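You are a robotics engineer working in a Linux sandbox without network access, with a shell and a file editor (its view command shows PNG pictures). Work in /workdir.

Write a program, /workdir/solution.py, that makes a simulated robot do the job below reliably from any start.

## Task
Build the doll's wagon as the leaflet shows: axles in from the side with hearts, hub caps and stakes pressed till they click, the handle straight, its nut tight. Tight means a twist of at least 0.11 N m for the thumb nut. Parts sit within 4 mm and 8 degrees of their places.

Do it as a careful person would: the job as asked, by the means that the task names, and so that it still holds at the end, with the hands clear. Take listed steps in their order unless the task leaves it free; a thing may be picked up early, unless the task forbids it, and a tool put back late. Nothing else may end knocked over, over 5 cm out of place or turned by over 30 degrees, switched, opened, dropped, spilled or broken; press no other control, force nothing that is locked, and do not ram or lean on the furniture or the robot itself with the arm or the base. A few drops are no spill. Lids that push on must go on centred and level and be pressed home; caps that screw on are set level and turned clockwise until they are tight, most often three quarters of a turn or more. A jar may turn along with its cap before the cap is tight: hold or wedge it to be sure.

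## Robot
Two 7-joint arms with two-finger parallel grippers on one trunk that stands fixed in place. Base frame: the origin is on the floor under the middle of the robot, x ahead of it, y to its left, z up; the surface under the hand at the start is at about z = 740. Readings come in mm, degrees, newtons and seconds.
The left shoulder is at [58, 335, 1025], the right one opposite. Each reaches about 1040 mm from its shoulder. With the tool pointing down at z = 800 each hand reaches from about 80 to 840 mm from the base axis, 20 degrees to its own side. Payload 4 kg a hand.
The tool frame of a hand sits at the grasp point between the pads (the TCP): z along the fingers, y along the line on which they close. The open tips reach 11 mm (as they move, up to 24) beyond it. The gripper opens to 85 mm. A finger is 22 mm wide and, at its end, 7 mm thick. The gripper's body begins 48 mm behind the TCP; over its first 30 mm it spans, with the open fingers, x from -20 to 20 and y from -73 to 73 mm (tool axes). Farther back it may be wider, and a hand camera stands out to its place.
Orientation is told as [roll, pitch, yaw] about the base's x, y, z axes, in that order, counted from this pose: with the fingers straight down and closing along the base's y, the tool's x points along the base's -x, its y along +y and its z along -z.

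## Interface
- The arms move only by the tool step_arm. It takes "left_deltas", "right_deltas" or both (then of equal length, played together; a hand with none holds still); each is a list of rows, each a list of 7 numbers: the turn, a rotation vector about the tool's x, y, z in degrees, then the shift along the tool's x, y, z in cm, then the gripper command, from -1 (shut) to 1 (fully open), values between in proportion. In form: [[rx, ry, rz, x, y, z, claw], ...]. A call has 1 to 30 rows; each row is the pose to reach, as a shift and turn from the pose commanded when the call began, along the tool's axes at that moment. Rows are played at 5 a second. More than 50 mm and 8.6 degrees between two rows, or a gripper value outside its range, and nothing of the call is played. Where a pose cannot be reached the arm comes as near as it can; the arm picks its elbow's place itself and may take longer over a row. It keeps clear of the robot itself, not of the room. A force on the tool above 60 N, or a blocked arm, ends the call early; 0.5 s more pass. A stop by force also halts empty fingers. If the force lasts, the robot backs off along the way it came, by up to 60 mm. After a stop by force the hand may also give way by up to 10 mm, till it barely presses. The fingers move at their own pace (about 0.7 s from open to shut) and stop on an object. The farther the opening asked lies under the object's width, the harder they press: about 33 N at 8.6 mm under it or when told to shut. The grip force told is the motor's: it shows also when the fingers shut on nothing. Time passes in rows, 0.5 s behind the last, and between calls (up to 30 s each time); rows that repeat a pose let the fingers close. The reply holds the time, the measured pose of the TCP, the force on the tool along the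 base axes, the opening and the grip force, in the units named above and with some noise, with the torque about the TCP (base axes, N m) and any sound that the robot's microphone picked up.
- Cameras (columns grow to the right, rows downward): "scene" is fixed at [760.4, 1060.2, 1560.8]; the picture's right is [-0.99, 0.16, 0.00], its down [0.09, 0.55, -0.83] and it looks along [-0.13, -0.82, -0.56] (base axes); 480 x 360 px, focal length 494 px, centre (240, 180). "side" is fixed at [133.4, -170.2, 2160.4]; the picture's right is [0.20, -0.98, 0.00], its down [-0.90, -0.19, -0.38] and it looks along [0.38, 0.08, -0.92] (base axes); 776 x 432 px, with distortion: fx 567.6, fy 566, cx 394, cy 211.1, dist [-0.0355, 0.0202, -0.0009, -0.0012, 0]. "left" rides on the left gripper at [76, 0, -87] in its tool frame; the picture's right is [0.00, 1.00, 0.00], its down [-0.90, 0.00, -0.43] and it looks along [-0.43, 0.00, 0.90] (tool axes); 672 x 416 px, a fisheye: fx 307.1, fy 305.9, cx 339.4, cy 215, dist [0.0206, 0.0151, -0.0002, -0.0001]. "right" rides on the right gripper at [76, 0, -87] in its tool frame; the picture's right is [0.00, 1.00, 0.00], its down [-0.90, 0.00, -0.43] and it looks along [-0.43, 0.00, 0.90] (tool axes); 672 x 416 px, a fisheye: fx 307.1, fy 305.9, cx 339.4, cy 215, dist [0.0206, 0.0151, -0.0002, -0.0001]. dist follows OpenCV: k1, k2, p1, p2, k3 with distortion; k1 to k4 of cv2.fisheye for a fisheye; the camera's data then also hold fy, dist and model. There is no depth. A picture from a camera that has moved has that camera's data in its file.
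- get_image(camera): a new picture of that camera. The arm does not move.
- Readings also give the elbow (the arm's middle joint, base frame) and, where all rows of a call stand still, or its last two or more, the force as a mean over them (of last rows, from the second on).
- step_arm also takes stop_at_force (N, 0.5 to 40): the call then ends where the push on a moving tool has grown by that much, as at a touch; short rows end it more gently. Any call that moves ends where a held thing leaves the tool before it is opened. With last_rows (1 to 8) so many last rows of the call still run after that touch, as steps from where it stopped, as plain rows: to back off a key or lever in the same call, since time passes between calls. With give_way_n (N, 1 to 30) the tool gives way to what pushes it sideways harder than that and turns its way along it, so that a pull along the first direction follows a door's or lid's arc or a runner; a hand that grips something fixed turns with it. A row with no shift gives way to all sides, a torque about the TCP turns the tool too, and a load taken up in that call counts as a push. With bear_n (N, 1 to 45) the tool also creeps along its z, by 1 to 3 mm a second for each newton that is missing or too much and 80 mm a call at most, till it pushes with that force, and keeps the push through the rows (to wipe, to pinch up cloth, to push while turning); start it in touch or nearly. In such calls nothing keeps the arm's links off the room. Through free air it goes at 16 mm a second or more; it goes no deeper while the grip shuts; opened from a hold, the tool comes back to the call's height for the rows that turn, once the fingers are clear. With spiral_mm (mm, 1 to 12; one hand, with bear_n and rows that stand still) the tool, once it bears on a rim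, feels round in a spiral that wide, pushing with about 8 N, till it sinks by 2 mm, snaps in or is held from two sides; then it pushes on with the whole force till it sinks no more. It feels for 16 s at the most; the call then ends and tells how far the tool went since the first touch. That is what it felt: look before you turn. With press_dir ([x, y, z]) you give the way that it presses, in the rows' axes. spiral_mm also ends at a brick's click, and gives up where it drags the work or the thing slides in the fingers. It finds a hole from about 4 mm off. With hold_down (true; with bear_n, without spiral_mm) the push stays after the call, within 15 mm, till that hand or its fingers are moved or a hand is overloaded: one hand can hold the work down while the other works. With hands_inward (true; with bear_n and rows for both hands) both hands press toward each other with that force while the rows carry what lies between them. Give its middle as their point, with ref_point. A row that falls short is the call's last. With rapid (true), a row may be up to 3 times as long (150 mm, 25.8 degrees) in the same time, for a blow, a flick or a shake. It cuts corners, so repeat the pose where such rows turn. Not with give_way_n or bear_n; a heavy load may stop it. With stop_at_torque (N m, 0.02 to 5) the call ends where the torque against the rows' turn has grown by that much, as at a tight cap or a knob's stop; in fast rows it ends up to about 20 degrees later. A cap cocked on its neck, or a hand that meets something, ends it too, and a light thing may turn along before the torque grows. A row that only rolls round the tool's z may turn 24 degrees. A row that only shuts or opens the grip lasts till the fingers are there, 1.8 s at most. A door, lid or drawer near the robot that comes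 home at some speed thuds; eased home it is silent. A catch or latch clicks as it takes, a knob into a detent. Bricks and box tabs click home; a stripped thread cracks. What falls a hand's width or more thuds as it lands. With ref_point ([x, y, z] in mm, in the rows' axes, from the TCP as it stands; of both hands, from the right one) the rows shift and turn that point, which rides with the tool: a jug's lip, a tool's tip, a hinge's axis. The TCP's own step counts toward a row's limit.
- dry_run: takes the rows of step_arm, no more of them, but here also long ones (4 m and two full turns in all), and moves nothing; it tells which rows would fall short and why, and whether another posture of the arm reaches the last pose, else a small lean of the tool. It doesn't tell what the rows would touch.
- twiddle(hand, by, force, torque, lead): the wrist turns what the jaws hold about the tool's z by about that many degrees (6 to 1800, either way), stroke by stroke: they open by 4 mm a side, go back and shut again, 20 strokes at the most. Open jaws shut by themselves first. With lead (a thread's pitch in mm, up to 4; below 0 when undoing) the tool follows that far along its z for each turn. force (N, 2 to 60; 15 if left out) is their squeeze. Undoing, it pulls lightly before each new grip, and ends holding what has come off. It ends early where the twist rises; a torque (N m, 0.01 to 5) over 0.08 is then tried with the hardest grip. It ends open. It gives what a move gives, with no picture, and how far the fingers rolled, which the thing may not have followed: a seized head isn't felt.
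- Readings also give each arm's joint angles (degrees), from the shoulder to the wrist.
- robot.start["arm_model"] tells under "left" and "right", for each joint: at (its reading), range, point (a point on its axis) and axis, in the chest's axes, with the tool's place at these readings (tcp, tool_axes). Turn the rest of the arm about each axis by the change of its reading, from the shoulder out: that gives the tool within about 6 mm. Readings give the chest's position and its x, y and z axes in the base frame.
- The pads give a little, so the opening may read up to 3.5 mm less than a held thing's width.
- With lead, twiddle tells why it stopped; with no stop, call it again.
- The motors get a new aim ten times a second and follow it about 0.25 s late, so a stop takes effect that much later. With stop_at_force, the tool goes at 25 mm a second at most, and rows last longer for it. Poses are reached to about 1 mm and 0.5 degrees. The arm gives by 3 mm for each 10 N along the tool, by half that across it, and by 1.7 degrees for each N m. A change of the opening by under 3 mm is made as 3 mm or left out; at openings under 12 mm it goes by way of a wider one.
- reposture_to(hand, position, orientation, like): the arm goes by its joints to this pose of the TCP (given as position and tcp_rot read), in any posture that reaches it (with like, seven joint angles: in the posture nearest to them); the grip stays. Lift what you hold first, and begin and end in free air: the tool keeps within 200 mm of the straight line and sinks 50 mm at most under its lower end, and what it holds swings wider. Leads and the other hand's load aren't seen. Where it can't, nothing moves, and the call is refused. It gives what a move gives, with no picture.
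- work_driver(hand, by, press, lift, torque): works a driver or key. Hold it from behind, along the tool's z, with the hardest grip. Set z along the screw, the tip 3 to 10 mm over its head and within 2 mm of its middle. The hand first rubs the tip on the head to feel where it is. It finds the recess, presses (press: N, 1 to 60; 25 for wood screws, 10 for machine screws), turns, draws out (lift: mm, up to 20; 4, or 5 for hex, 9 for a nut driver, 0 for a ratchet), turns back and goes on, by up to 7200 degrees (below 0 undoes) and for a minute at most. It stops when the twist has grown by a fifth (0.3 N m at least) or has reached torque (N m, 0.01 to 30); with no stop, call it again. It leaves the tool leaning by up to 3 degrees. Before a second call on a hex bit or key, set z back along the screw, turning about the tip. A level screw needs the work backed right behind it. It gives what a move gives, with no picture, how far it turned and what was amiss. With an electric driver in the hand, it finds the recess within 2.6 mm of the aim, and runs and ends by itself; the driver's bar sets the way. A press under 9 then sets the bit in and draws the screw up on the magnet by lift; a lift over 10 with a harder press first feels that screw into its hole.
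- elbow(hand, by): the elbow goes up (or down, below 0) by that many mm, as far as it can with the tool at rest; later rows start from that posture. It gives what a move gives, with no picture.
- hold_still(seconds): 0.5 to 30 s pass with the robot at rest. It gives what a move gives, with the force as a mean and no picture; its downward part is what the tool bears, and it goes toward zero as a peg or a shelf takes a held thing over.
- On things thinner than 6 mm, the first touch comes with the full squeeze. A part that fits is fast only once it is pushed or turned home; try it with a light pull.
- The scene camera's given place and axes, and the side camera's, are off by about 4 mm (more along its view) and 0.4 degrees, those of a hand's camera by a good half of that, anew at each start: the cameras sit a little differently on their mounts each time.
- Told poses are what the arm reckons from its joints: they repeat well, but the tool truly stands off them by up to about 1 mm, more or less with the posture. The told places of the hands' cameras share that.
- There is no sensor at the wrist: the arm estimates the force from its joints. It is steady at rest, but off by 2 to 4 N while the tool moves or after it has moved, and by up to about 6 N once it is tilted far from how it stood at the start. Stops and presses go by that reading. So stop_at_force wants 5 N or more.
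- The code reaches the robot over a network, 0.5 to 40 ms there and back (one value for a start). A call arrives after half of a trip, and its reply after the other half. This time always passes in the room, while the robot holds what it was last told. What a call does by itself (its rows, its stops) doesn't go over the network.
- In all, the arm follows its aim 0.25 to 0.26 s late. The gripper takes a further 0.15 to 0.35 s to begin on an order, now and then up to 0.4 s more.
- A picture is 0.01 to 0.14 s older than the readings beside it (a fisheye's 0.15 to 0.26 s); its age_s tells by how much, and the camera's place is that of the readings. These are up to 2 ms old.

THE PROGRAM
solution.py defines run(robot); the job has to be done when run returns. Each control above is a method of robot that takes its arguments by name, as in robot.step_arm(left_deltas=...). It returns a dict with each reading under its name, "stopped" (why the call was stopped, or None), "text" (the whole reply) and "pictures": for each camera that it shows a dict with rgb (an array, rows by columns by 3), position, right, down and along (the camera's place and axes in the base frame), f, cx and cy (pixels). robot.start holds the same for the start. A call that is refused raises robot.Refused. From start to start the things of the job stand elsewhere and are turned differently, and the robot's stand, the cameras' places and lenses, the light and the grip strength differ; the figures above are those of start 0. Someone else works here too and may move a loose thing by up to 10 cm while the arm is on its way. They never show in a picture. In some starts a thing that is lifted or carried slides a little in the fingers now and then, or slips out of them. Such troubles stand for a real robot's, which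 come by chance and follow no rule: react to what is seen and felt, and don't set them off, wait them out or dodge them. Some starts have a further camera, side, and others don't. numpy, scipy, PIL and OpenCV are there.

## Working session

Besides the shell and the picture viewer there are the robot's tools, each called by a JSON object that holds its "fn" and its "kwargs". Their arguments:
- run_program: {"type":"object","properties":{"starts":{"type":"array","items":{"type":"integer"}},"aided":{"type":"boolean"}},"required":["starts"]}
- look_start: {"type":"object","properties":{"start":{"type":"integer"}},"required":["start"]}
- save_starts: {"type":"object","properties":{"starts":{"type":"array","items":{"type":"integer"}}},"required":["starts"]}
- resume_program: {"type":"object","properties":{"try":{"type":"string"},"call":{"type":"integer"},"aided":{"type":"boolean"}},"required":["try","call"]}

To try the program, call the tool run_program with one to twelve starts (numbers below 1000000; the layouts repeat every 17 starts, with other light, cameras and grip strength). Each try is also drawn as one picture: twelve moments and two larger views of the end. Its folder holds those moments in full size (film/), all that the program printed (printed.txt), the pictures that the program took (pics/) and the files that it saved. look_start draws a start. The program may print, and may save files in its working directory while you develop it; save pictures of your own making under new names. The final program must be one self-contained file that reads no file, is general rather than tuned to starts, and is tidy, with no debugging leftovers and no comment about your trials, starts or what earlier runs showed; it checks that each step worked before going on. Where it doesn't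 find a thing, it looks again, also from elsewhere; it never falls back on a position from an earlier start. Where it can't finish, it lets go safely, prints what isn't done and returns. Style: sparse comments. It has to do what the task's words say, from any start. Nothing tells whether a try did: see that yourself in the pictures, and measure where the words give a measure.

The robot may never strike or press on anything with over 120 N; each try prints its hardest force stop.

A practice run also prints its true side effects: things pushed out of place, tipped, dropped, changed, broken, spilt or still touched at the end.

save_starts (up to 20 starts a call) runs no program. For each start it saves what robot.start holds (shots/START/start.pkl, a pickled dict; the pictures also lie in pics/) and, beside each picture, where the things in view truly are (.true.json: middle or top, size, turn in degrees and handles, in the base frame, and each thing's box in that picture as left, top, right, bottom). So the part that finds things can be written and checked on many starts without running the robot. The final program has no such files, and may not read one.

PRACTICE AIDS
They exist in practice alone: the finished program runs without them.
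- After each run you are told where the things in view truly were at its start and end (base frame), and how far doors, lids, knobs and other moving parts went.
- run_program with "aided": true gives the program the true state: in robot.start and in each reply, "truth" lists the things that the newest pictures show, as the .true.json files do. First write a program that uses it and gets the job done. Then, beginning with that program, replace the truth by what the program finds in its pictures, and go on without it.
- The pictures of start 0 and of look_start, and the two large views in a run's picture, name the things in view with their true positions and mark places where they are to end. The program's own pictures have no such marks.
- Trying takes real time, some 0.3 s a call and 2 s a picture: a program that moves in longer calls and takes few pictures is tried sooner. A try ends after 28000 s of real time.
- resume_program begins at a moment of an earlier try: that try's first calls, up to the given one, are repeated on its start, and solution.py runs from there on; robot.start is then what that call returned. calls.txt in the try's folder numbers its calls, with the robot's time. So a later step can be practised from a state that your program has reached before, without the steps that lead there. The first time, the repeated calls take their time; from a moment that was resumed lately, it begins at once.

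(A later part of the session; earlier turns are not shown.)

```bash
cd /workdir && cat src/d_rig.py src/e_find.py
```

```text
def pointing(yaw, tilt=0.0):
    """The tool pointing down, turned by yaw and tilted with its camera side up."""
    return turn(Z * yaw) @ turn(Y * (180 + tilt))


def eased(count):
    """Shares of a way for its rows: evenly spaced but for a gentle start and end."""
    pace = np.minimum(np.minimum(np.arange(count + 3) + 1, np.arange(count + 3)[::-1] + 1) / 2.5, 1)
    return np.cumsum(pace) / pace.sum()


def rows_for(A, B, step=38.0):
    return int(max(norm(B[:3, 3] - A[:3, 3]) / step, norm(turn_of(inv(A) @ B)) / min(7.0, step / 2))) + 1


TOP = Thing("table", shift(), solids=[box((180, 1100), (-1000, 1500), (TABLE - 40, TABLE))])
TRUNK = Thing("trunk", shift(), solids=[box((-200, 150), (-480, 480), (0, 830)), box((-200, 90), (-90, 90), (0, 1700))])


def furniture(block):
    """The walls, the leaflets and the chair kit, which stand round the four-hole block."""
    leaflets = [Solid([(x, y, z) for x, z in ((42, 0), (183, 265), (245, 0)) for y in ys], "paper")
                for ys in ((-180, 252), (588, 1020))]
    return Thing("room", shift(*block.T[:3, 3]), solids=leaflets + [
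        box((-900, 400), (-900, -535), (-700, 1500)), box((250, 600), (-900, 1500), (-700, 1500)),
        box((-220, -120), (476, 666), (0, 160), "rods"), box((-230, 42), (600, 1100), (0, 30))])


class Rig:
    """The two arms in the room: moving without touching, and looking."""

    def __init__(self, robot):
        self.robot = robot
        self.hands = self.left, self.right = [Hand(robot.start, name) for name in ("left", "right")]
        self.things, self.fixed, self.clicks = [], [TRUNK], 0

    def call(self, control, **arguments):
        try:
            reply = getattr(self.robot, control)(**arguments)
        except self.robot.Refused as refusal:
            raise Trouble(f"a move was refused: {refusal}") from None
        if control != "get_image":
            for hand in self.hands:
                hand.read(reply)
            self.clicks += str(reply.get("heard")).count("snap")
        return reply

    def other(self, hand):
        return self.right if hand is self.left else self.left

    def load(self, hand):
        return [t for t in self.things if t.rides(hand)]

    def scene(self):
        return [t for t in self.things if not t.lost] + self.fixed[1:]

    def lose(self, hand):
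        for thing in self.load(hand):
            if thing.on is hand or thing.on.kind == "axle":
                thing.move_to(None)
                thing.lost = True

    def obstacles(self, hand, skip=()):
        """What the hand has to miss; an idle other hand does not count, as it can be parked."""
        pieces = [p for t in self.scene() + [TRUNK] if not any(t.rides(s) for s in (hand, *skip)) for p in t.pieces()]
        return pieces + (self.other(hand).pieces() if self.other(hand).busy else [])

    def cost(self, hand, T, width, obstacles):
        """How bad it is for the hand to be at T; infinite if it cannot be."""
        q, strain = hand.posture(T)
        if strain >= 1:
            return np.inf
        pieces = hand.pieces(T, width, q)
        gap = separation(pieces, obstacles, 10)
        return np.inf if gap < 1 or separation(pieces, TOP.pieces(), 1) < 0.5 else strain + 3 / gap - 0.3

    def play(self, paths, **options):
        """Moves each hand through its poses; returns why they stopped short, if they did."""
        for first in range(0, len(next(iter(paths.values()))), 28):
            parts = {hand: [hand.aim] + poses[first:first + 28] for hand, poses in paths.items()}
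            rows = {f"{hand.name}_deltas": [[*map(float, turn_of(D)), *map(float, D[:3, 3] / 10), hand.claw]
                                            for D in inv(hand.aim) @ part[1:]] for hand, part in parts.items()}
            reply = self.call("step_arm", **rows, **options)
            touched = "force on the tool changed" in (reply["stopped"] or "")
            for hand, part in parts.items():
                if touched:
                    fine = [between(A, B, s) for A, B in zip(part, part[1:]) for s in np.linspace(0, 1, 12)]
                    hand.aim = min(fine, key=lambda T: norm(T[:3, 3] - hand.T[:3, 3]))
                elif reply["stopped"] or f"{hand.name} hand out of reach" in reply["text"]:
                    hand.aim = hand.T
                else:
                    hand.aim = part[-1]
            for hand in self.hands:
                gone = f"({hand.name} hand): the held thing left" in (reply["stopped"] or "")
                if self.load(hand) and hand.claw == -1 and (gone or hand.width < 1.5):
                    self.lose(hand)
                    raise Trouble(f"something slipped from the {hand.name} hand")
            if reply["stopped"]:
                return reply["stopped"]
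        return None

    def lines(self, goals, step, **options):
        shares = eased(max(rows_for(hand.aim, T, step) for hand, T in goals.items()))
        return self.play({hand: [between(hand.aim, T, s) for s in shares] for hand, T in goals.items()}, **options)

    def line(self, hand, T, step=25.0, **options):
        return self.lines({hand: T}, step, **options)

    def settle(self, hand, T):
        if self.line(hand, T, 20):
            raise Trouble("the arm was stopped")

    def grip(self, hand, width):
        hand.claw = float(np.clip(width / 42.5 - 1, -1, 1))
        self.play({hand: [hand.aim] * 3})

    def leg(self, hand, A, qa, B, qb, steady):
        """Poses and postures from A to B: by the joints, or `steady`, turning only about the vertical."""
        if steady:
            rough = (qb - qa) @ (hand.signs * [1, 0, 0, 0, 0, 0, -1])
            yaw = rough + wrap(heading(B[:3, 1]) - heading(A[:3, 1]) - rough)
            unturned = about(B[:3, 3], turn(-Z * yaw)) @ B
            count = rows_for(A, unturned, 30) + int(abs(yaw) / 6.5)
            poses = [between(A, unturned, s) for s in eased(count)]
            poses = [about(T[:3, 3], turn(Z * yaw * s)) @ T for T, s in zip(poses, eased(count))]
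            postures = [hand.joints(T) for T in poses]
            if any(hand.strain(q) > 1.1 for q in postures) or abs(np.diff([qa, *postures], axis=0))[:, 6].max() > 90:
                return None
            return poses, postures
        rough = [hand.forward(qa + (qb - qa) * s)[0] for s in np.linspace(0, 1, 9)]
        count = int(max(rows_for(a, b, 38 / 10) for a, b in zip(rough, rough[1:])) * 0.8) + 1
        count = max(count, int(max(norm(turn_of(inv(a) @ b)) for a, b in zip(rough, rough[1:])) * 8 / 7) + 1)
        postures = [qa + (qb - qa) * s for s in eased(count)]
        return [hand.forward(q)[0] for q in postures[:-1]] + [B], postures

    def raised(self, hand, T, height):
        """A pose over T, drawn in toward the shoulder as far as need be, and its posture."""
        inward = unit((hand.shoulder - T[:3, 3]) * [1, 1, 0])
        for pull in (0, 50, 100, 160, -60):
            above = shift(*inward * pull + Z * height) @ T
            q, strain = hand.posture(above)
            if strain < 1:
                return above, q
        return None

    def way(self, hand, T, steady, obstacles):
        """The legs of the first clear way to T, or None."""
        start, goal = (hand.T, hand.q), (T, hand.posture(T)[0])
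        load = [(s, inv(hand.T) @ P) for t in self.load(hand) for s, P in t.pieces()]
        width = max(hand.width, 42.5 * (hand.claw + 1))

        def gap(P, q):
            return separation(hand.pieces(P, width, q) + [(s, P @ G) for s, G in load], obstacles, 20)

        ends = [(gap(P, q) - 1.5, P[:3, 3]) for P, q in (start, goal)]
        if ends[1][0] < -3:
            return None
        home = shift(470, 140 * hand.side, 1010) @ (shift(*-T[:3, 3]) @ T if steady else
                                                    pointing(hand.side * np.clip(160 - goal[1][6], 20, 300)))
        routes = [[]] + [[self.raised(hand, P, h) for P, h in ((hand.T, a), (T, b)) if h]
                         for a, b in ((60, 0), (0, 60), (60, 60), (130, 0), (0, 130), (130, 130), (220, 220))]
        routes += [route[:1] + [self.raised(hand, home, 0)] + route[1:] for route in ([], routes[3], routes[6])]
        for route in routes:
            if any(stop is None for stop in route):
                continue
            stops = [start, *route, goal]
            legs = [self.leg(hand, *a, *b, steady) for a, b in zip(stops, stops[1:])]
            if all(legs) and all(gap(P, q) >= min(18, *(g + 0.2 * norm(P[:3, 3] - p) for g, p in ends))
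                                 for leg in legs for P, q in zip(*leg)):
                return legs
        return None

    def travel(self, hand, T, steady=False):
        other = self.other(hand)
        q = hand.posture(T)[0]
        if q is None:
            raise Trouble("a place is out of reach")
        obstacles = self.obstacles(hand) + TOP.pieces()
        near = not other.busy and separation(hand.pieces(T, 85, q), other.pieces(), 130) < 130
        legs = None if near else self.way(hand, T, steady, obstacles + other.pieces())
        if legs is None and not other.busy:
            self.park(other)
            legs = self.way(hand, T, steady, obstacles + other.pieces())
        if legs is None:
            raise Trouble("no clear way")
        for poses, postures in legs:
            for part in np.array_split(np.arange(len(poses)), (len(poses) + 21) // 22):
                stopped = self.play({hand: [poses[i] for i in part]})
                if stopped:
                    raise Trouble(f"stopped on the way: {stopped}")
                if norm(hand.forward(hand.q)[1][1] - hand.forward(postures[part[-1]])[1][1]) > 60:
                    self.reposture(hand, poses[part[-1]], postures[part[-1]])
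                hand.aim = between(hand.aim, hand.T, 1 if norm(hand.aim[:3, 3] - hand.T[:3, 3]) > 1.3 else 0.3)
                hand.free = hand.aim

    def reposture(self, hand, T, q):
        angles = Rotation.from_matrix(T[:3, :3] * [-1, 1, -1]).as_euler("xyz", degrees=True)
        try:
            self.call("reposture_to", hand=hand.name, position=T[:3, 3].tolist(), orientation=angles.tolist(),
                      like=q.tolist())
            hand.aim = T
        except Trouble:
            pass

    def park(self, hand):
        spot = shift(400, 360 * hand.side, 1000)
        if norm(hand.T[:3, 3] - spot[:3, 3]) > 20:
            yaw = np.clip(180 - hand.q[6], 40, 320)
            other = self.other(hand)
            busy, other.busy = other.busy, True
            try:
                self.travel(hand, spot @ pointing(hand.side * yaw))
            finally:
                other.busy = busy

    def look(self, hand):
        self.call("hold_still", seconds=0.5)
        return View(hand, self.call("get_image", camera=hand.name)["pictures"][hand.name], self.hands)

    def look_at(self, hand, point, distance, stances):
        """Looks at a point from the first of the (yaw, tilt) stances that the arm can take with ease."""
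        obstacles, best = self.obstacles(hand), (np.inf, None)
        for rank, (yaw, tilt) in enumerate(stances):
            T = pointing(yaw, tilt)
            T = shift(*point - put(T @ MOUNT, (0, -0.05 * distance, distance))) @ T
            q, strain = hand.posture(T)
            if strain < 1 and strain + rank / 20 < best[0]:
                if separation(hand.pieces(T, 85, q), obstacles + TOP.pieces(), 15) >= 15:
                    best = strain + rank / 20, T
        if best[1] is None:
            return None
        self.travel(hand, best[1])
        return self.look(hand)


# ---------------------------------------------------------------- finding the parts

KIT = {"body": 1, "rack": 1, "cradle": 1, "long rail": 2, "short rail": 2, "handle": 1, "nut": 1, "cap": 2, "stake": 4}
FLATS = ("long rail", "short rail", "handle")
CROSSING = [{"wheel", "axle"}] + [{"stake", kind} for kind in FLATS]


class Finder(Rig):
    """Keeps track of where the things are."""

    def of(self, *kinds):
        return [t for t in self.things if t.kind in kinds]

    def match(self, thing, views, give=FLAT, reach=8):
        """Fits a thing to the views; returns the share of its outline that matched and a score for the match."""
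        hits, count = fit([thing], views, self.scene(), give, reach)
        return hits / max(count, 15), 1.7 * hits - 0.7 * count

    def check(self, thing, views, give=FLAT, reach=10, least=0.5):
        """Fits a thing to the views; where they do not show it, it keeps its pose and False is returned."""
        before = thing.T
        if self.match(thing, views, give, reach)[0] < least:
            thing.T = before
            return False
        return True

    def candidates(self, thing, lie, views, low, high, floor=0.0):
        """Poses in which the views seem to show the thing, where no other thing is known to be, the best first."""
        T, colours, yaws = lie
        pieces = [(s, T @ inv(thing.pose()) @ P) for t in {thing, *self.load(thing)} for s, P in t.pieces()]
        pieces += [(s, P) for kind, P in CONTENTS.get(thing.kind, []) for s in SHAPES[kind]]
        known = [t for t in self.scene() if not t.rides(thing)]
        rivals = [p for t in known if {t.kind, thing.kind} not in CROSSING for p in t.pieces()]
        for score, P in search(pieces, colours, yaws, views, low, high, known, floor):
            centres = put(P @ T, [s.centre for s in thing.solids])
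            if score > 0.3 and all(s.distance(put(inv(R), centres)).min() > 1 for s, R in rivals):
                rivals += [(s, P @ T) for s in thing.solids]
                yield P @ T

    def rest(self, thing, views):
        """Fits a loose thing as it lies on the table or, if that cannot be, propped up on something."""
        result, flat = self.match(thing, views), thing.T
        others = [p for t in self.scene() if not t.rides(thing) and t.kind not in CONTENTS for p in t.pieces()]
        sunk = thing.kind not in FLATS and separation(thing.pieces(), others, 0) < -2
        thing.propped = False
        if len(views) > 1 and (sunk or result[0] < 0.6):
            freed = [self.match(thing, views, FREE, reach) for reach in (14, 6)][-1]
            thing.propped = sunk or freed[0] > result[0] + 0.2
            result, thing.T = (freed, thing.T) if thing.propped else (result, flat)
        return result

    def recognise(self, thing, views, spot, radius):
        """Gives a loose thing the pose near a spot that suits the views best; False if none does."""
        low, high = spot[:2] - radius, spot[:2] + radius
        high_up = self.body.T[2, 3] > TABLE + 50 and thing is not self.body
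        poses = [thing.T] + [T for lie in LIES[thing.kind] for floor in ((0, DECK) if high_up else (0,))
                             for T in itertools.islice(self.candidates(thing, lie, views, low, high, floor), 3)]
        best = -np.inf, thing.T, thing.propped
        for thing.T in poses[thing.lost:]:
            share, score = self.rest(thing, views)
            if share > 0.5 and score > best[0]:
                best = score, thing.T, thing.propped
        _, thing.T, thing.propped = best
        return best[0] > 0

    def watch(self, spot, count=2, distance=260):
        """Pictures of a spot from above, from different sides."""
        views, idle = [], sorted((h for h in self.hands if not h.busy), key=lambda h: norm(h.shoulder - spot))
        for hand, yaw in itertools.product(idle, (60, 150, 300, 240, 20)):
            if len(views) < count:
                stances = [(heading(spot - hand.shoulder) + hand.side * (yaw + a), tilt)
                           for tilt in (10, -10, 30, -25) for a in (0, 20, -20)]
                views += filter(None, [self.look_at(hand, spot, distance, stances)])
        return views

    def sweep(self, hand, offset=0):
        """Pictures of the hand's half of the table from above."""
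        s = hand.side
        places = [(430, 360 * s, 20), (770, 350 * s, 20), (680, 110 * s, 40), (420, 110 * s, 100)]
        stances = [(turned, tilt) for tilt in (15, 5, -8, -20) for turned in (0, 25, -20, 50)]
        views = [self.look_at(hand, np.array([x - offset, self.middle + y + offset * s, TABLE]), 340,
                              [((yaw + offset + a) * s, b) for a, b in stances]) for x, y, yaw in places]
        return [v for v in views if v]

    def hints(self, thing):
        """Spots where a thing may be: where it was last, then whatever looks like it on the table."""
        yield np.r_[thing.middle()[:2], TABLE + 10]
        for offset in (0, 70):
            views = self.sweep(self.left, offset) + self.sweep(self.right, offset)
            for lie in LIES[thing.kind]:
                for T in list(itertools.islice(self.candidates(thing, lie, views, self.low, self.high), 2)):
                    yield put(T, thing.centre)

    def locate(self, thing):
        thing.lost = True
        for spot in self.hints(thing):
            if self.recognise(thing, self.watch(spot), spot, 170):
                there = thing.middle()
                if norm((there - spot)[:2]) < 60 or self.recognise(thing, self.watch(there), there, 40):
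                    thing.lost = False
                    return
        raise Trouble(f"the {thing.kind} is nowhere to be seen")

    def find_block(self):
        views = [View(h, self.robot.start["pictures"][h.name], self.hands) for h in self.hands]
        block = Thing("block", shift())
        for x, y, yaw in ((680, 110, 30), (720, 50, 60), (640, 180, 0)):
            views += filter(None, [self.look_at(h, np.array([x, y * h.side - 60, TABLE]), 380, [(yaw * h.side, 0)])
                                   for h in self.hands])
            for block.T in self.candidates(block, LIES["block"][0], views, (620, -400), (860, 250)):
                if self.match(block, views[2:])[0] > 0.3:
                    return block, views
        raise Trouble("the work place is not in view")

    def survey(self):
        """Finds all things and, from them, how the cameras sit on the hands."""
        self.things, self.fixed = [], [TRUNK]
        block, views = self.find_block()
        self.things.append(block)
        self.fixed.append(furniture(block))
        self.middle = block.T[1, 3]
        self.low, self.high = np.array([200, self.middle - 520]), np.array([980, self.middle + 560])
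        for offset in (0, 70):
            views += self.sweep(self.left, offset) + self.sweep(self.right, offset)
            for kind, count in KIT.items():
                found = self.candidates(Thing(kind, shift()), LIES[kind][0], views, self.low, self.high)
                for T in itertools.islice(found, count - len(self.of(kind))):
                    self.things += [Thing(kind, T)] + [Thing(k, T @ P) for k, P in CONTENTS.get(kind, [])]
            missing = [kind for kind, count in KIT.items() if len(self.of(kind)) < count]
            if not missing:
                break
        else:
            raise Trouble(f"not found: {', '.join(missing)}")
        self.body = self.of("body")[0]
        marks = self.of("body", "block", "cap", *FLATS)
        for hand in (self.right, self.left):
            s = hand.side
            for yaw, tilt in ((110, -15), (190, 30), (260, -10)):
                stances = [(s * (yaw + a), tilt * b) for b in (1, 0.5, 0) for a in (0, -25, 25)]
                views += filter(None, [self.look_at(hand, self.body.middle() + (-30, 30 * s, 0), 230, stances)])
            fit(marks, [v for v in views[2:] if v.hand is hand], self.scene(), (9, 9, 0, 0, 0, 5), tune=True)
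        for thing in self.things:
            near = sorted(views[2:], key=lambda v: norm(v.pose()[:2, 3] - thing.middle()[:2]))[:6]
            if thing.kind in (*FLATS, "stake"):
                self.recognise(thing, near, thing.middle(), 30)
            else:
                self.match(thing, near)
```

```bash
cd /workdir && cat src/f_handle.py src/z_run.py dev/mock.py dev/wrap.py
```

```text
# ---------------------------------------------------------------- handling

HOVER = shift(0, 0, -65)
TILTS = (0, 15, -15, 25, -30, 35, 45, 53, 60)
SQUARE, ASKEW = (0, 180), (30, -30, 150, 210, 50, -50, 130, 230)
LEVEL = (140, 180, 180)

# How each kind may be held: the point, the width there, how far under it the tips go, the turns of the closing
# line from its y axis and, if the hold will do to fit it, the least, best and most angle from its z to the tool's.
HOLDS = {
    "wheel": [((0, 0, -6), 56, 9, [0], (40, 90, 95))],
    "axle": [((0, 0, z), 6, 10, [0], (57, 65, 73)) for z in (-90, -110, -125)],
    "cap": [((0, 0, -6.5), 17.6, 5.2, [0], (33, 45, 55))],
    "stake": [((0, 0, -15), 17, 6, [0], None), ((0, 0, -34), 9.8, 4.6, [0], (36, 45, 55)),
              ((0, 0, -24), 48, 4.5, (90, 270), None)],
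    "long rail": [((x, 0, 5), 22, 3.3, SQUARE, LEVEL) for x in (0, 25, -25)]
                 + [((x, 0, 5), 22, 3.3, SQUARE + ASKEW, None) for x in (0, 55, -55)],
    "short rail": [((0, 0, 5), 22, 3.3, SQUARE, LEVEL)] + [((x, 0, 5), 22, 3.3, SQUARE + ASKEW, None) for x in (0, 35, -35)],
    "handle": [((x, 0, 4.5), 22, 2.8, SQUARE + ASKEW, None) for x in (50, 20)]
              + [((2, 0, 4.5), 22, 2.8, SQUARE, LEVEL), ((94, 0, 4.5), 48, 2.8, SQUARE, None)],
    "nut": [((0, 0, 7), 24.2, 5, [0], None), ((0, 0, 7), 24.2, 0, [0], (177, 180, 180))],
}
FITTERS = {"wheel": ["left"], "axle": ["left"], "cap": ["left"], "handle": ["left"], "nut": ["right"]}


class Grip:
    """Where the tool is, in a thing's frame, when the finger tips reach `beyond` past a point of it."""

    def __init__(self, point, along, camera, width, beyond, spare=14, aside=0.0):
        self.T = self.held = frame(point, along, camera) @ shift(aside, 0, beyond - tip_of(width))
        self.width, self.opening, self.twin, self.penalty = width, min(width + spare, 85), np.eye(4), 0.0


def leaning(down, toward, tilt):
    """The tool's z and x with the camera toward `toward` and that side tilted up."""
    c, s = np.cos(np.radians(tilt)), np.sin(np.radians(tilt))
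    return c * down + s * toward, c * toward - s * down


def pinch(pose, point, width, depth, skew, tilt, spare):
    """A grip with a level closing line whose lowest corner is `depth` under the point."""
    c, s = np.cos(np.radians(tilt)), abs(np.sin(np.radians(tilt)))
    aside = np.clip(11 - depth * s, 0, 11) * min(1, abs(tilt) / 30)
    toward = spin(Z, skew) @ unit(np.cross(Z, pose[:3, 1]))
    along, camera = leaning(-Z, toward, tilt) @ pose[:3, :3]
    return Grip(point, along, camera, width, (depth - (11 - aside) * s) / c, spare, aside * np.sign(tilt))


def twins(kind, T):
    """The poses that a thing cannot be told from T in; a round thing's have their y axis level."""
    if kind in FLATS:
        return [T] if kind == "handle" else [T, T @ turn(Z * 180)]
    poses = [T] + {"wheel": [T @ OVER], "nut": [T @ shift(0, 0, 14) @ OVER]}.get(kind, [])
    if abs(T[2, 2]) > 0.9:
        return [frame(P[:3, 3], P[:3, 2], spin(Z, a)[0]) for P in poses for a in range(0, 360, 15)]
    return [frame(P[:3, 3], P[:3, 2], s * Z) for P in poses for s in (1, -1)]


def grips(kind, T, fitting):
    """The grips on a thing that lies at T; with `fitting`, only those that will do to fit it."""
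    for pose in twins(kind, T)[:1 if kind in FLATS else None]:
        holds = [hold for hold in HOLDS[kind] if hold[-1] or not fitting]
        for rank, (point, width, depth, skews, slants) in enumerate(holds):
            depth = min(depth, put(pose, point)[2] - TABLE - 1.4)
            for skew, tilt, tight in itertools.product(skews, TILTS, (False, True)):
                askew = skew in ASKEW
                spare = (7 if tight else 14) + (8 if width > 50 else 0) + (abs(wrap(2 * skew)) / 2.7 if askew else 0)
                if depth < 0 or fitting and askew:
                    continue
                grip = pinch(pose, point, width, depth, skew, tilt, spare)
                grip.twin, grip.penalty = inv(T) @ pose, 0.2 * rank + 0.6 * tight + 1.5 * askew
                slant = angle(grip.T[:3, 2], Z)
                if askew:
                    grip.held = pinch(pose, point, width, depth, 180 * round(skew / 180), tilt, spare).T
                if not fitting or slants[0] <= slant <= slants[2]:
                    grip.penalty += abs(slant - slants[1]) / 40 if fitting else abs(tilt) / 60
                    yield grip


class Handler(Finder):
    """Takes things, puts them down and keeps the work place clear."""

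    def __init__(self, robot):
        super().__init__(robot)
        self.zones, self.daring, self.dice = {}, 0.0, np.random.default_rng(1)

    def loose(self, *kinds):
        return [t for t in self.of(*kinds) if t.on is None and not t.lost]

    def fitters(self, kind):
        return [h for h in self.hands if h.name in FITTERS.get(kind, [h.name])]

    def stance(self, hand, T, opening, obstacles, bound=np.inf):
        """The cost of coming to T along the tool and leaving so."""
        cost = self.cost(hand, T, opening, obstacles)
        return cost + self.cost(hand, T @ HOVER, opening, obstacles) if cost < bound else np.inf

    def takes(self, thing, hands, options, where=None, more=()):
        """The (cost, hand, grip) by which a thing can be taken where it is, or at `where`."""
        start = thing.pose() if where is None else where
        own = [(s, start @ inv(thing.pose()) @ P) for t in self.load(thing) for s, P in t.pieces()]
        around = {hand: self.obstacles(hand, [thing]) + own + list(more) for hand in hands}
        for grip in sorted(options, key=lambda g: g.penalty):
            for hand in hands:
                cost = grip.penalty + self.stance(hand, start @ grip.twin @ grip.T, grip.opening, around[hand])
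                if cost < np.inf:
                    yield cost + self.daring * self.dice.random(), hand, grip

    def plan(self, thing, takes, goals):
        """The best (cost, hand, grip, goal) to bring a thing to one of the goals, or None."""
        best, known = (np.inf,), {}
        around = {hand: self.obstacles(hand, [thing]) for hand in self.hands}
        for cost, hand, grip in sorted(takes, key=lambda take: take[0]):
            for goal in goals if cost < best[0] else ():
                T = goal @ grip.held
                key = hand, grip.opening, *np.round(T[:3] * [20, 20, 20, 1]).ravel()
                if key not in known:
                    known[key] = self.stance(hand, T, grip.opening, around[hand], best[0] - cost)
                    known[key] += self.daring * self.dice.random()
                if cost + known[key] < best[0]:
                    best = cost + known[key], hand, grip, goal
        return best if best[0] < np.inf else None

    def reach(self, hand, thing, grip, give=FLAT):
        """Brings the open fingers round a thing, by sight, and shuts them."""
        self.grip(hand, max(grip.opening, 55))
        self.travel(hand, thing.pose() @ grip.T @ HOVER)
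        view, before = self.look(hand), thing.middle()
        if not self.check(thing, [view], give, least=0.55) or norm(thing.middle() - before) > 7:
            thing.lost = thing.on is None
            raise Trouble(f"the {thing.kind} is not where it was")
        T = thing.pose() @ grip.T
        self.grip(hand, grip.opening)
        self.settle(hand, T @ shift(0, 0, -35))
        if self.line(hand, T, 10, stop_at_force=12) and norm(hand.T[:3, 3] - T[:3, 3]) > 3:
            thing.lost = thing.on is None
            raise Trouble(f"the fingers met something at the {thing.kind}")
        self.grip(hand, 0)
        if not -4.5 < hand.width - grip.width < (3 if grip.held is grip.T else 20):
            self.grip(hand, grip.opening)
            thing.lost = thing.on is None
            raise Trouble(f"the fingers missed the {thing.kind}")

    def take(self, hand, thing, grip, height=60):
        for rider in self.load(thing):
            rider.T = inv(grip.twin) @ rider.T if rider.on is thing else rider.T
        thing.T = thing.T @ grip.twin
        self.reach(hand, thing, grip)
        error = inv(hand.T) @ thing.pose() @ grip.T
        thing.on, thing.propped = hand, False
        thing.T = shift(error[0, 3], 0, error[2, 3]) @ turn(Y * turn_of(error)[1]) @ inv(grip.held)
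        hand.opening = grip.opening
        self.lift(hand, height)

    def lift(self, hand, height):
        if height and self.line(hand, shift(0, 0, height) @ hand.aim, 15):
            raise Trouble("stopped while lifting")
        hand.free = hand.aim if height else hand.free

    def let_go(self, hand, back=HOVER):
        self.grip(hand, hand.opening)
        self.line(hand, hand.aim @ back)
        hand.busy, hand.free = False, hand.aim

    def set_down(self, hand, thing, goal):
        T = goal @ inv(thing.T)
        self.travel(hand, shift(0, 0, 45) @ T, steady=thing is self.body or len(self.load(thing)) > 1)
        self.line(hand, shift(0, 0, 8) @ T, 10, stop_at_force=12)
        self.line(hand, shift(0, 0, -1) @ T, 4, stop_at_force=8)
        thing.on, thing.T = None, goal
        self.let_go(hand)
        self.grip(hand, max(hand.opening, 55))
        thing.lost = not self.check(thing, [self.look(hand)], least=0.55)
        if thing.lost:
            self.locate(thing)

    def spots(self, thing, movers):
        """Poses on the table, outside the work zones, where a thing has room; the best first."""
        cell, corner = 4.0, np.array([100, self.middle - 700])
        free = np.ones((250, 350), np.uint8)
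        for solid, T in self.obstacles(self.left, [thing, self.right]) + sum(self.zones.values(), []):
            if solid.colour not in ("finger", "arm"):
                outline = cv2.convexHull(((put(T, solid.corners)[:, :2] - corner) / cell).astype(np.int32)[:, ::-1].copy())
                cv2.fillConvexPoly(free, outline, 0)
        room = cv2.distanceTransform(free, cv2.DIST_L2, 5) * cell
        grid = np.array(list(itertools.product(range(290, 760, 20), self.middle + np.arange(-480, 500, 20))))
        spans = [np.min([abs(norm(grid - h.shoulder[:2], axis=1) - 480) for h in hands], 0)
                 for hands in (movers, self.fitters(thing.kind))]
        far = sum(np.maximum(span - 130, 0) / 100 + 9 * (span > 250) for span in spans)
        far = far + norm(grid - thing.middle()[:2], axis=1) / 600
        options = []
        for rank, (lie, _, yaws) in enumerate(LIES[thing.kind][:2 if thing.kind == "cap" else 1]):
            for yaw in range(0, 360, 30) if len(yaws) > 1 else [0]:
                skin = put(turn(Z * yaw) @ lie, np.vstack([s.skin for s in thing.solids]))[::3, :2]
                gap = room[tuple(((grid[:, None] + skin - corner) / cell).astype(int).T)].min(0)
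                score = far + 12 / np.minimum(gap + 0.1, 45) + 9 * (gap < 16) + 0.3 * self.dice.random(len(grid))
                options += [(score[i] + 0.1 * rank, level(*grid[i], yaw) @ lie) for i in np.argsort(score)[:12] if score[i] < 9]
        return [T for _, T in sorted(options, key=lambda option: option[0])]

    def place_for(self, thing, takes):
        """The plan to put a thing where it is out of the way and easy to take for fitting, or None."""
        zones = sum(self.zones.values(), [])
        spots = self.spots(thing, {hand for _, hand, _ in takes}) if takes else []
        for limit in (1.0, 3.0, None):
            for spot in spots:
                later = self.takes(thing, self.fitters(thing.kind), grips(thing.kind, spot, True), spot, zones)
                if limit is None or any(cost < limit + self.daring for cost, _, _ in later):
                    choice = self.plan(thing, takes, twins(thing.kind, spot))
                    if choice and (limit is None or choice[0] < min(take[0] for take in takes) + 2 * limit):
                        return choice
        return None

    def move_aside(self, thing):
        """Moves a thing to a better place or, where it is hemmed in, one of its neighbours."""
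        near = {t: separation(t.pieces(), thing.pieces(), 70) for t in self.loose(*HOLDS) if t is not thing}
        neighbours = sorted((t for t in near if near[t] < 70 and t.kind not in ("wheel", "axle")), key=near.get)
        for mover in self.burden(thing) + [thing] + neighbours:
            if mover is thing or not self.burden(mover):
                takes = list(self.takes(mover, self.hands, grips(mover.kind, mover.pose(), False)))
                choice = self.place_for(mover, takes)
                if choice:
                    _, hand, grip, goal = choice
                    self.take(hand, mover, grip)
                    return self.set_down(hand, mover, goal)
        raise Trouble(f"the {thing.kind} cannot be taken")

    def burden(self, thing):
        """The things that lean on a flat one."""
        return [t for t in self.loose(*HOLDS) if thing.kind in FLATS and t.propped and t is not thing
                and separation(t.pieces(), thing.pieces(), 4) < 4]

    def clear(self, zone):
        for _ in range(20):
            inside = [t for t in self.loose("stake", "cap", "nut", *FLATS) if separation(t.pieces(), zone, 0) < 0]
            if not inside:
                return
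            self.move_aside(min(inside, key=lambda t: t.kind in FLATS))
        raise Trouble("the work place cannot be cleared")

    def fetch(self, kind, goals, among=None):
        """Takes a thing of a kind so that it can be brought to one of the goals; returns hand, thing and goal."""
        for _ in range(5):
            things = sorted(among or self.loose(kind), key=lambda t: (t.propped, len(self.burden(t))))
            plans = {t: self.plan(t, self.takes(t, self.fitters(kind), grips(kind, t.pose(), True)), goals)
                     for t in things if kind == "axle" or not t.propped and not self.burden(t)}
            if any(plans.values()):
                thing = min(filter(plans.get, plans), key=lambda t: plans[t][0])
                _, hand, grip, goal = plans[thing]
                self.take(hand, thing, grip)
                return hand, thing, goal
            if things:
                self.move_aside(things[self.dice.integers(len(things)) if self.daring else 0])
        raise Trouble(f"no {kind} can be brought to its place")

    def drop_off(self, hand, thing):
        """Puts down what a hand still holds: at a free place if it can, else straight down."""
        grip = Grip((0, 0, 0), Z, X, 0, 0, hand.opening)
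        grip.held = inv(thing.T)
        choice = thing is not self.body and len(self.load(thing)) == 1 and self.place_for(thing, [(0, hand, grip)])
        if choice and not self.daring > 2:
            return self.set_down(hand, thing, choice[3])
        self.line(hand, shift(0, 0, TABLE + 25 - hand.T[2, 3]) @ hand.aim, 8, stop_at_force=8)
        self.lose(hand)
        self.let_go(hand)

    def free_hands(self):
        for hand in self.hands:
            if not self.load(hand) and hand.claw == -1 and hand.width > 1.5:
                self.grip(hand, min(hand.width + 14, 85))
            if norm(hand.T[:3, 3] - hand.free[:3, 3]) > 5 and not self.body.rides(hand):
                self.line(hand, hand.free, 12)
            hand.busy = False
        for thing in self.things:
            if thing.on in self.hands:
                self.drop_off(thing.on, thing)

    def tidy_up(self):
        """Frees both hands after a step that went wrong, and finds what has got lost."""
        self.free_hands()
        for thing in sorted((t for t in self.things if t.lost), key=lambda t: t is not self.body):
            self.locate(thing)


def run(robot):
    job = Builder(robot)
    trouble = job.attempt(job.survey) and job.attempt(job.survey) or job.attempt(job.choose_places)
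    if trouble:
        print(f"Nothing is done: {trouble}.")
    else:
        job.build()
        job.attempt(job.free_hands)
        undone = [name for name, *_ in job.steps()]
        print(f"Not done: {', '.join(undone)}." if undone else "The wagon is built.")
    for hand in job.hands:
        job.attempt(job.park, hand)
exec(open('/workdir/dev/maps.py').read().split("if __name__")[0])
import traceback
class Mock(Builder):
    def __init__(s,path,seed=0):
        j=load(path);s.__dict__.update(j.__dict__)
        s.clicks=0;s.zones={};s.daring=0.;s.dice=np.random.default_rng(1);s.places={};s.fast=set();s.overview=None;s.inspected=False
        s.middle=s.of('block')[0].T[1,3];s.t=0;s.expect={};s.notes=[];s.stroke=0;s.step='';s.relays=0;s.target=None;s.ims=[]
        for t in s.things: t.lost=t.propped=False
        for h in s.hands: h.free=h.aim;h.opening=85.
        flats=[p for t in s.of(*FLATS) for p in t.pieces()]
        rng=np.random.default_rng(seed)
        if seed:
            for t in s.of(*FLATS,'cap','nut','stake'):
                for _ in range(50):
                    T=t.T;t.T=shift(*rng.normal(0,35,2),0)@about(t.middle(),turn(Z*rng.uniform(0,360)))@T
                    p=t.middle()
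                    if 340<p[0]<890 and norm(p[:2]-[58,0])<940 and separation(t.pieces(),[p for o in s.scene() if o is not t for p in o.pieces()],8)>=8: break
                    t.T=T
            flats=[p for t in s.of(*FLATS) for p in t.pieces()]
        for t in s.of('stake'):
            p=t.middle();T=level(p[0],p[1],heading(t.T[:3,2]))@LIES['stake'][0][0]
            if separation([(x,T) for x in t.solids],flats,0)<-2: t.propped=True
            else: t.T=T
    def note(s,*a):
        m=s.step+': '+' '.join(map(str,a))
        if m not in s.notes: s.notes.append(m)
    def call(s,control,**k):
        r={'stopped':None,'text':''};s.t+=.55
        if control=='twiddle':
            s.stroke+=1;s.t+=4
            if s.stroke>5: r['stopped']='torque asked for';s.t+=27*6
        if control=='reposture_to':
            h=getattr(s,k['hand']);h.q=np.array(k['like']);s.note('reposture')
        if control=='step_arm':
            for h in s.hands:
                rows=k.get(h.name+'_deltas')
                if not rows: continue
                s.t+=.2*len(rows)
                w=(rows[0][6]+1)*42.5
                if w>0: s.expect[h]=0 if h.claw>-1 and h.width<w-1 and s.target is None else s.expect.get(h,0)
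                h.width=w if w>0 else s.expect.get(h,0)
                prev=np.eye(4)
                for i,row in enumerate(rows):
                    D=shift(*np.array(row[3:6])*10)@turn(row[:3]);T=h.aim@D;E=inv(prev)@D;prev=D
                    if norm(E[:3,3])>50 or norm(turn_of(E))>8.6 and not (norm(turn_of(E)[:2])<.1 and norm(turn_of(E))<24): s.note('ROW TOO LONG',round(norm(E[:3,3])),round(norm(turn_of(E)),1))
                    if i==len(rows)-1 or i%4==3 and not s.travelling:
                        q,st=h.posture(T)
                        if q is None or st>1.15: s.note('STRAIN',h.name,round(st,1),T[:3,3].round(-1),None if q is None else q.round(-1))
                        if q is not None:
                            if abs(q[6]-h.q[6])>250 and not s.travelling: s.note('WRAP',h.name)
                            h.q=q
                        if not s.travelling:
                            P=h.pieces(T,h.width,h.q)
                            for o in s.scene()+[TOP]:
                                if not o.rides(h) and o is not s.target:
                                    g=separation(P,o.pieces(),0)
                                    if g<-1.5 and not(s.step.startswith(('press','handle')) and o.kind in('stake','body')) and not(o.kind in('cap','axle') and h.width==0): s.note('HIT',h.name,o.kind,round(g))
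                            g=separation(P,s.other(h).pieces(),8)
                            if g<8: s.note('HANDS',round(g))
                h.T=T
        return r
    travelling=False
    def travel(s,*a,**k):
        was,s.travelling=s.travelling,True
        try: super().travel(*a,**k)
        finally: s.travelling=was
    def reach(s,h,t,g,*a):
        s.expect[h]=g.width;s.target=t;super().reach(h,t,g,*a)
    def let_go(s,h,*a):
        super().let_go(h,*a);s.expect[h]=0
    def look(s,h): s.t+=.6;return 'view'
    def match(s,t,v,give=None,*a):
        return 1.,100-(abs(t.T[2,3]+69) if t.kind=='wheel' and t.on and t.on is not s.body else 0)
    def recognise(s,*a): return True
    def press(s,ways,most): s.clicks+=1;s.t+=6;return True
    def move_aside(s,t):
        s.relays+=1;super().move_aside(t)
    def steps(s):
        for x in super().steps():
            if s.step!=x[0] and x[0] in('second front wheel','rear left stake','last check'): s.ims.append(topmap(s.things+s.fixed[1:],s.name+' '+x[0]))
            s.step=x[0];yield x
if __name__=='__main__':
    ims=[]
    for a in sys.argv[1:]:
        n,_,seed=a.partition('.')
        job=Mock(glob.glob(f'/workdir/runs/03[67]_start{n}/mark_survey.pkl')[0],int(seed or 0));t0=time.time();job.name=a
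        print('=====',a)
        try:
            job.choose_places();print({k:(*map(int,P[:2,3].round()),round(heading(P[:3,0]))) for k,P in job.places.items()})
            job.build()
        except Exception: print(traceback.format_exc()[-900:])
        print('\n'.join(job.notes[:14]));print(a,'left',len(list(job.steps())),'relays',job.relays,'sim',round(job.t),'cpu',round(time.time()-t0));ims+=job.ims[:2];sys.stdout.flush()
    if ims: sheet(ims,W=1900)


# ================= development wrapper
import pickle, time, traceback, os, glob
np.set_printoptions(precision=1, suppress=True, linewidth=200)
_log = open('log.txt', 'w', buffering=1)
_N = [0, 0.0, 0]
def log(*a): print(f'[{_N[0]} {_N[1]:.0f}s]', *a, file=_log)
def _show(T): return f'{T[:3,3]} z{(T[:3,2]*57.3)} x{(T[:3,0]*57.3)}'
_call = Rig.call
def _logged(self, control, **k):
    _N[0] += 1
    try: r = _call(self, control, **k)
    except Exception as e:
        log('   REFUSED', control, e); raise
    if control != 'get_image':
        _N[1] = r['time']
        n = k.get('hand') or ('left' if 'left_deltas' in k else 'right' if 'right_deltas' in k else None)
        if n:
            h = self.left if n == 'left' else self.right
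            extra = {a: np.round(b, 2).tolist() if not isinstance(b, str) else b for a, b in k.items() if a not in ('hand', 'position', 'orientation', 'like') and 'deltas' not in a}
            known = set(self.__dict__.setdefault('_keys', list(r)))
            more = {a: b for a, b in r.items() if a not in known and 'joints allow' not in a and 'mean force' not in a}
            log('   ', control[:5], n[0], len(k.get(n + '_deltas', ())), h.T[:3, 3], 'w', round(h.width, 1), 'F', h.force, 'q', h.q.round().astype(int), extra or '', more or '', r['stopped'] or '')
    self.reply = r
    return r
Rig.call = _logged
def _draw(v, things, others):
    U = []
    for t in things:
        P, out, tg, found, idx = v.edges(t, [p for o in others if o is not t for p in o.pieces(v)], 2)
        uv = v.project(put(t.pose(v), P)); U.append(np.c_[uv, found & (abs(tg - (uv * out).sum(1)) < 1.3)])
    U = np.vstack(U); im = cv2.resize(np.clip(v.rgb[..., ::-1] * 190, 0, 255).astype(np.uint8), None, fx=2, fy=2, interpolation=cv2.INTER_CUBIC)
    for x, y, ok in U: cv2.circle(im, (int((x + .5) * 32 - 8), int((y + .5) * 32 - 8)), 14, (0, 255, 0) if ok else (255, 0, 255), -1, cv2.LINE_AA, 4)
    return im[::-1, ::-1]
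_fit = fit
def fit(things, views, others, *a, **k):
    before = [t.T for t in things]; q = _fit(things, views, others, *a, **k); _N[2] += 1
    if k.get('tune'):
        D = inv(MOUNT) @ views[0].hand.mount; log('mount', views[0].hand.name, D[:3, 3].round(2), np.round(turn_of(D), 2).tolist(), q.mean().round(2))
    else:
        for t, B, s in zip(things, before, q):
            log(f'fit#{_N[2]}', t.kind, 'on', getattr(t.on, 'name', getattr(t.on, 'kind', '-')), f'q={s:.2f}', 'moved', put(t.T, t.centre) - put(B, t.centre), turn_of(t.T @ inv(B)), 'at', t.middle())
        if len(views) < 4:
            os.makedirs('fits', exist_ok=True)
            for i, v in enumerate(views): cv2.imwrite(f'fits/{_N[2]:03d}_{i}.jpg', _draw(v, things, others))
    return q
def mark(job, name):
    d = {k: v for k, v in job.__dict__.items() if k not in ('robot', 'reply')}
    log('MARK', name, 'real', round(time.time() - _t0))
    class P(pickle.Pickler):
        def persistent_id(s, o):
            if isinstance(o, Solid):
                for k, v in SHAPES.items():
                    if o in v: return ('s', k, v.index(o))
                return None
            if isinstance(o, type) and o in (Thing, Hand, Solid): return ('c', o.__name__)
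            if isinstance(o, list):
                for k, v in SHAPES.items():
                    if o is v: return ('l', k)
        def reducer_override(s, o):
            if type(o) in (Thing, Hand, Solid): return object.__new__, (type(o),), o.__dict__
            return NotImplemented
    with open(f'mark_{name}.pkl', 'wb') as f: P(f).dump((d, _N))
def restore(job, robot, path):
    class U(pickle.Unpickler):
        def persistent_load(s, p): return globals()[p[1]] if p[0] == 'c' else SHAPES[p[1]] if p[0] == 'l' else SHAPES[p[1]][p[2]]
    d, n = U(open(path, 'rb')).load(); job.__dict__.update(d); job.robot = robot; _N[:] = n
    for h in job.hands: h.aim = getattr(h, 'aim', h.T)
    return job
_t0 = time.time()
_seen={}
def tru(job,*names,camera='side'):
    r=job.robot.get_image(camera=camera);_N[0]+=1
    T=r['truth'];T=T['things'] if isinstance(T,dict) else T
    for t in T:
        if any(n in t['name'] for n in names) and _seen.get((t['name'],tuple(t['centre'])))!=(t['yaw'],t['tilt']): _seen[t['name'],tuple(t['centre'])]=t['yaw'],t['tilt'];log('TRUE',t['name'],t['centre'],t['yaw'],t['tilt'])
def both(job,thing,hand,sigma=(3,3,3,5,5,5)):
    v=job.look(hand);T=thing.T
    fit([thing],[v],job.scene(),(3,1,3,1,5,1));thing.T=T
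    return v
def peek(job,things,views,give=(3,3,3,5,5,5),reach=8):
    for t in things:
        T=t.T;fit([t],views,job.scene(),give,reach);t.T=T
def guarded(f):
    def run(robot):
        try: f(robot)
        except Exception: print(traceback.format_exc()[-500:]);log(traceback.format_exc())
    return run
def resume(robot,run,name,cls=None):
    cls=cls or Handler
    return restore(cls.__new__(cls),robot,glob.glob(f'/workdir/runs/{run}*/mark_{name}.pkl')[0])
def aligned(thing,point,axis,down=-Z):
    A=frame(thing.T[:3,3],thing.T[:3,2],Z);return frame(point,axis,down)@inv(A)
import hashlib
_vf=open('views.pkl','wb');_vinit=View.__init__
def _vlogged(self,hand,picture,hands):
    _vinit(self,hand,picture,hands)
    pickle.dump(dict(n=_N[0],hand=hand.name,pic={k:v for k,v in picture.items() if k!='rgb'},md5=hashlib.md5(np.ascontiguousarray(picture['rgb']).tobytes()).hexdigest(),hands={h.name:(h.T,h.q,h.width,h.mount,h.tint) for h in hands}),_vf);_vf.flush()
View.__init__=_vlogged
```

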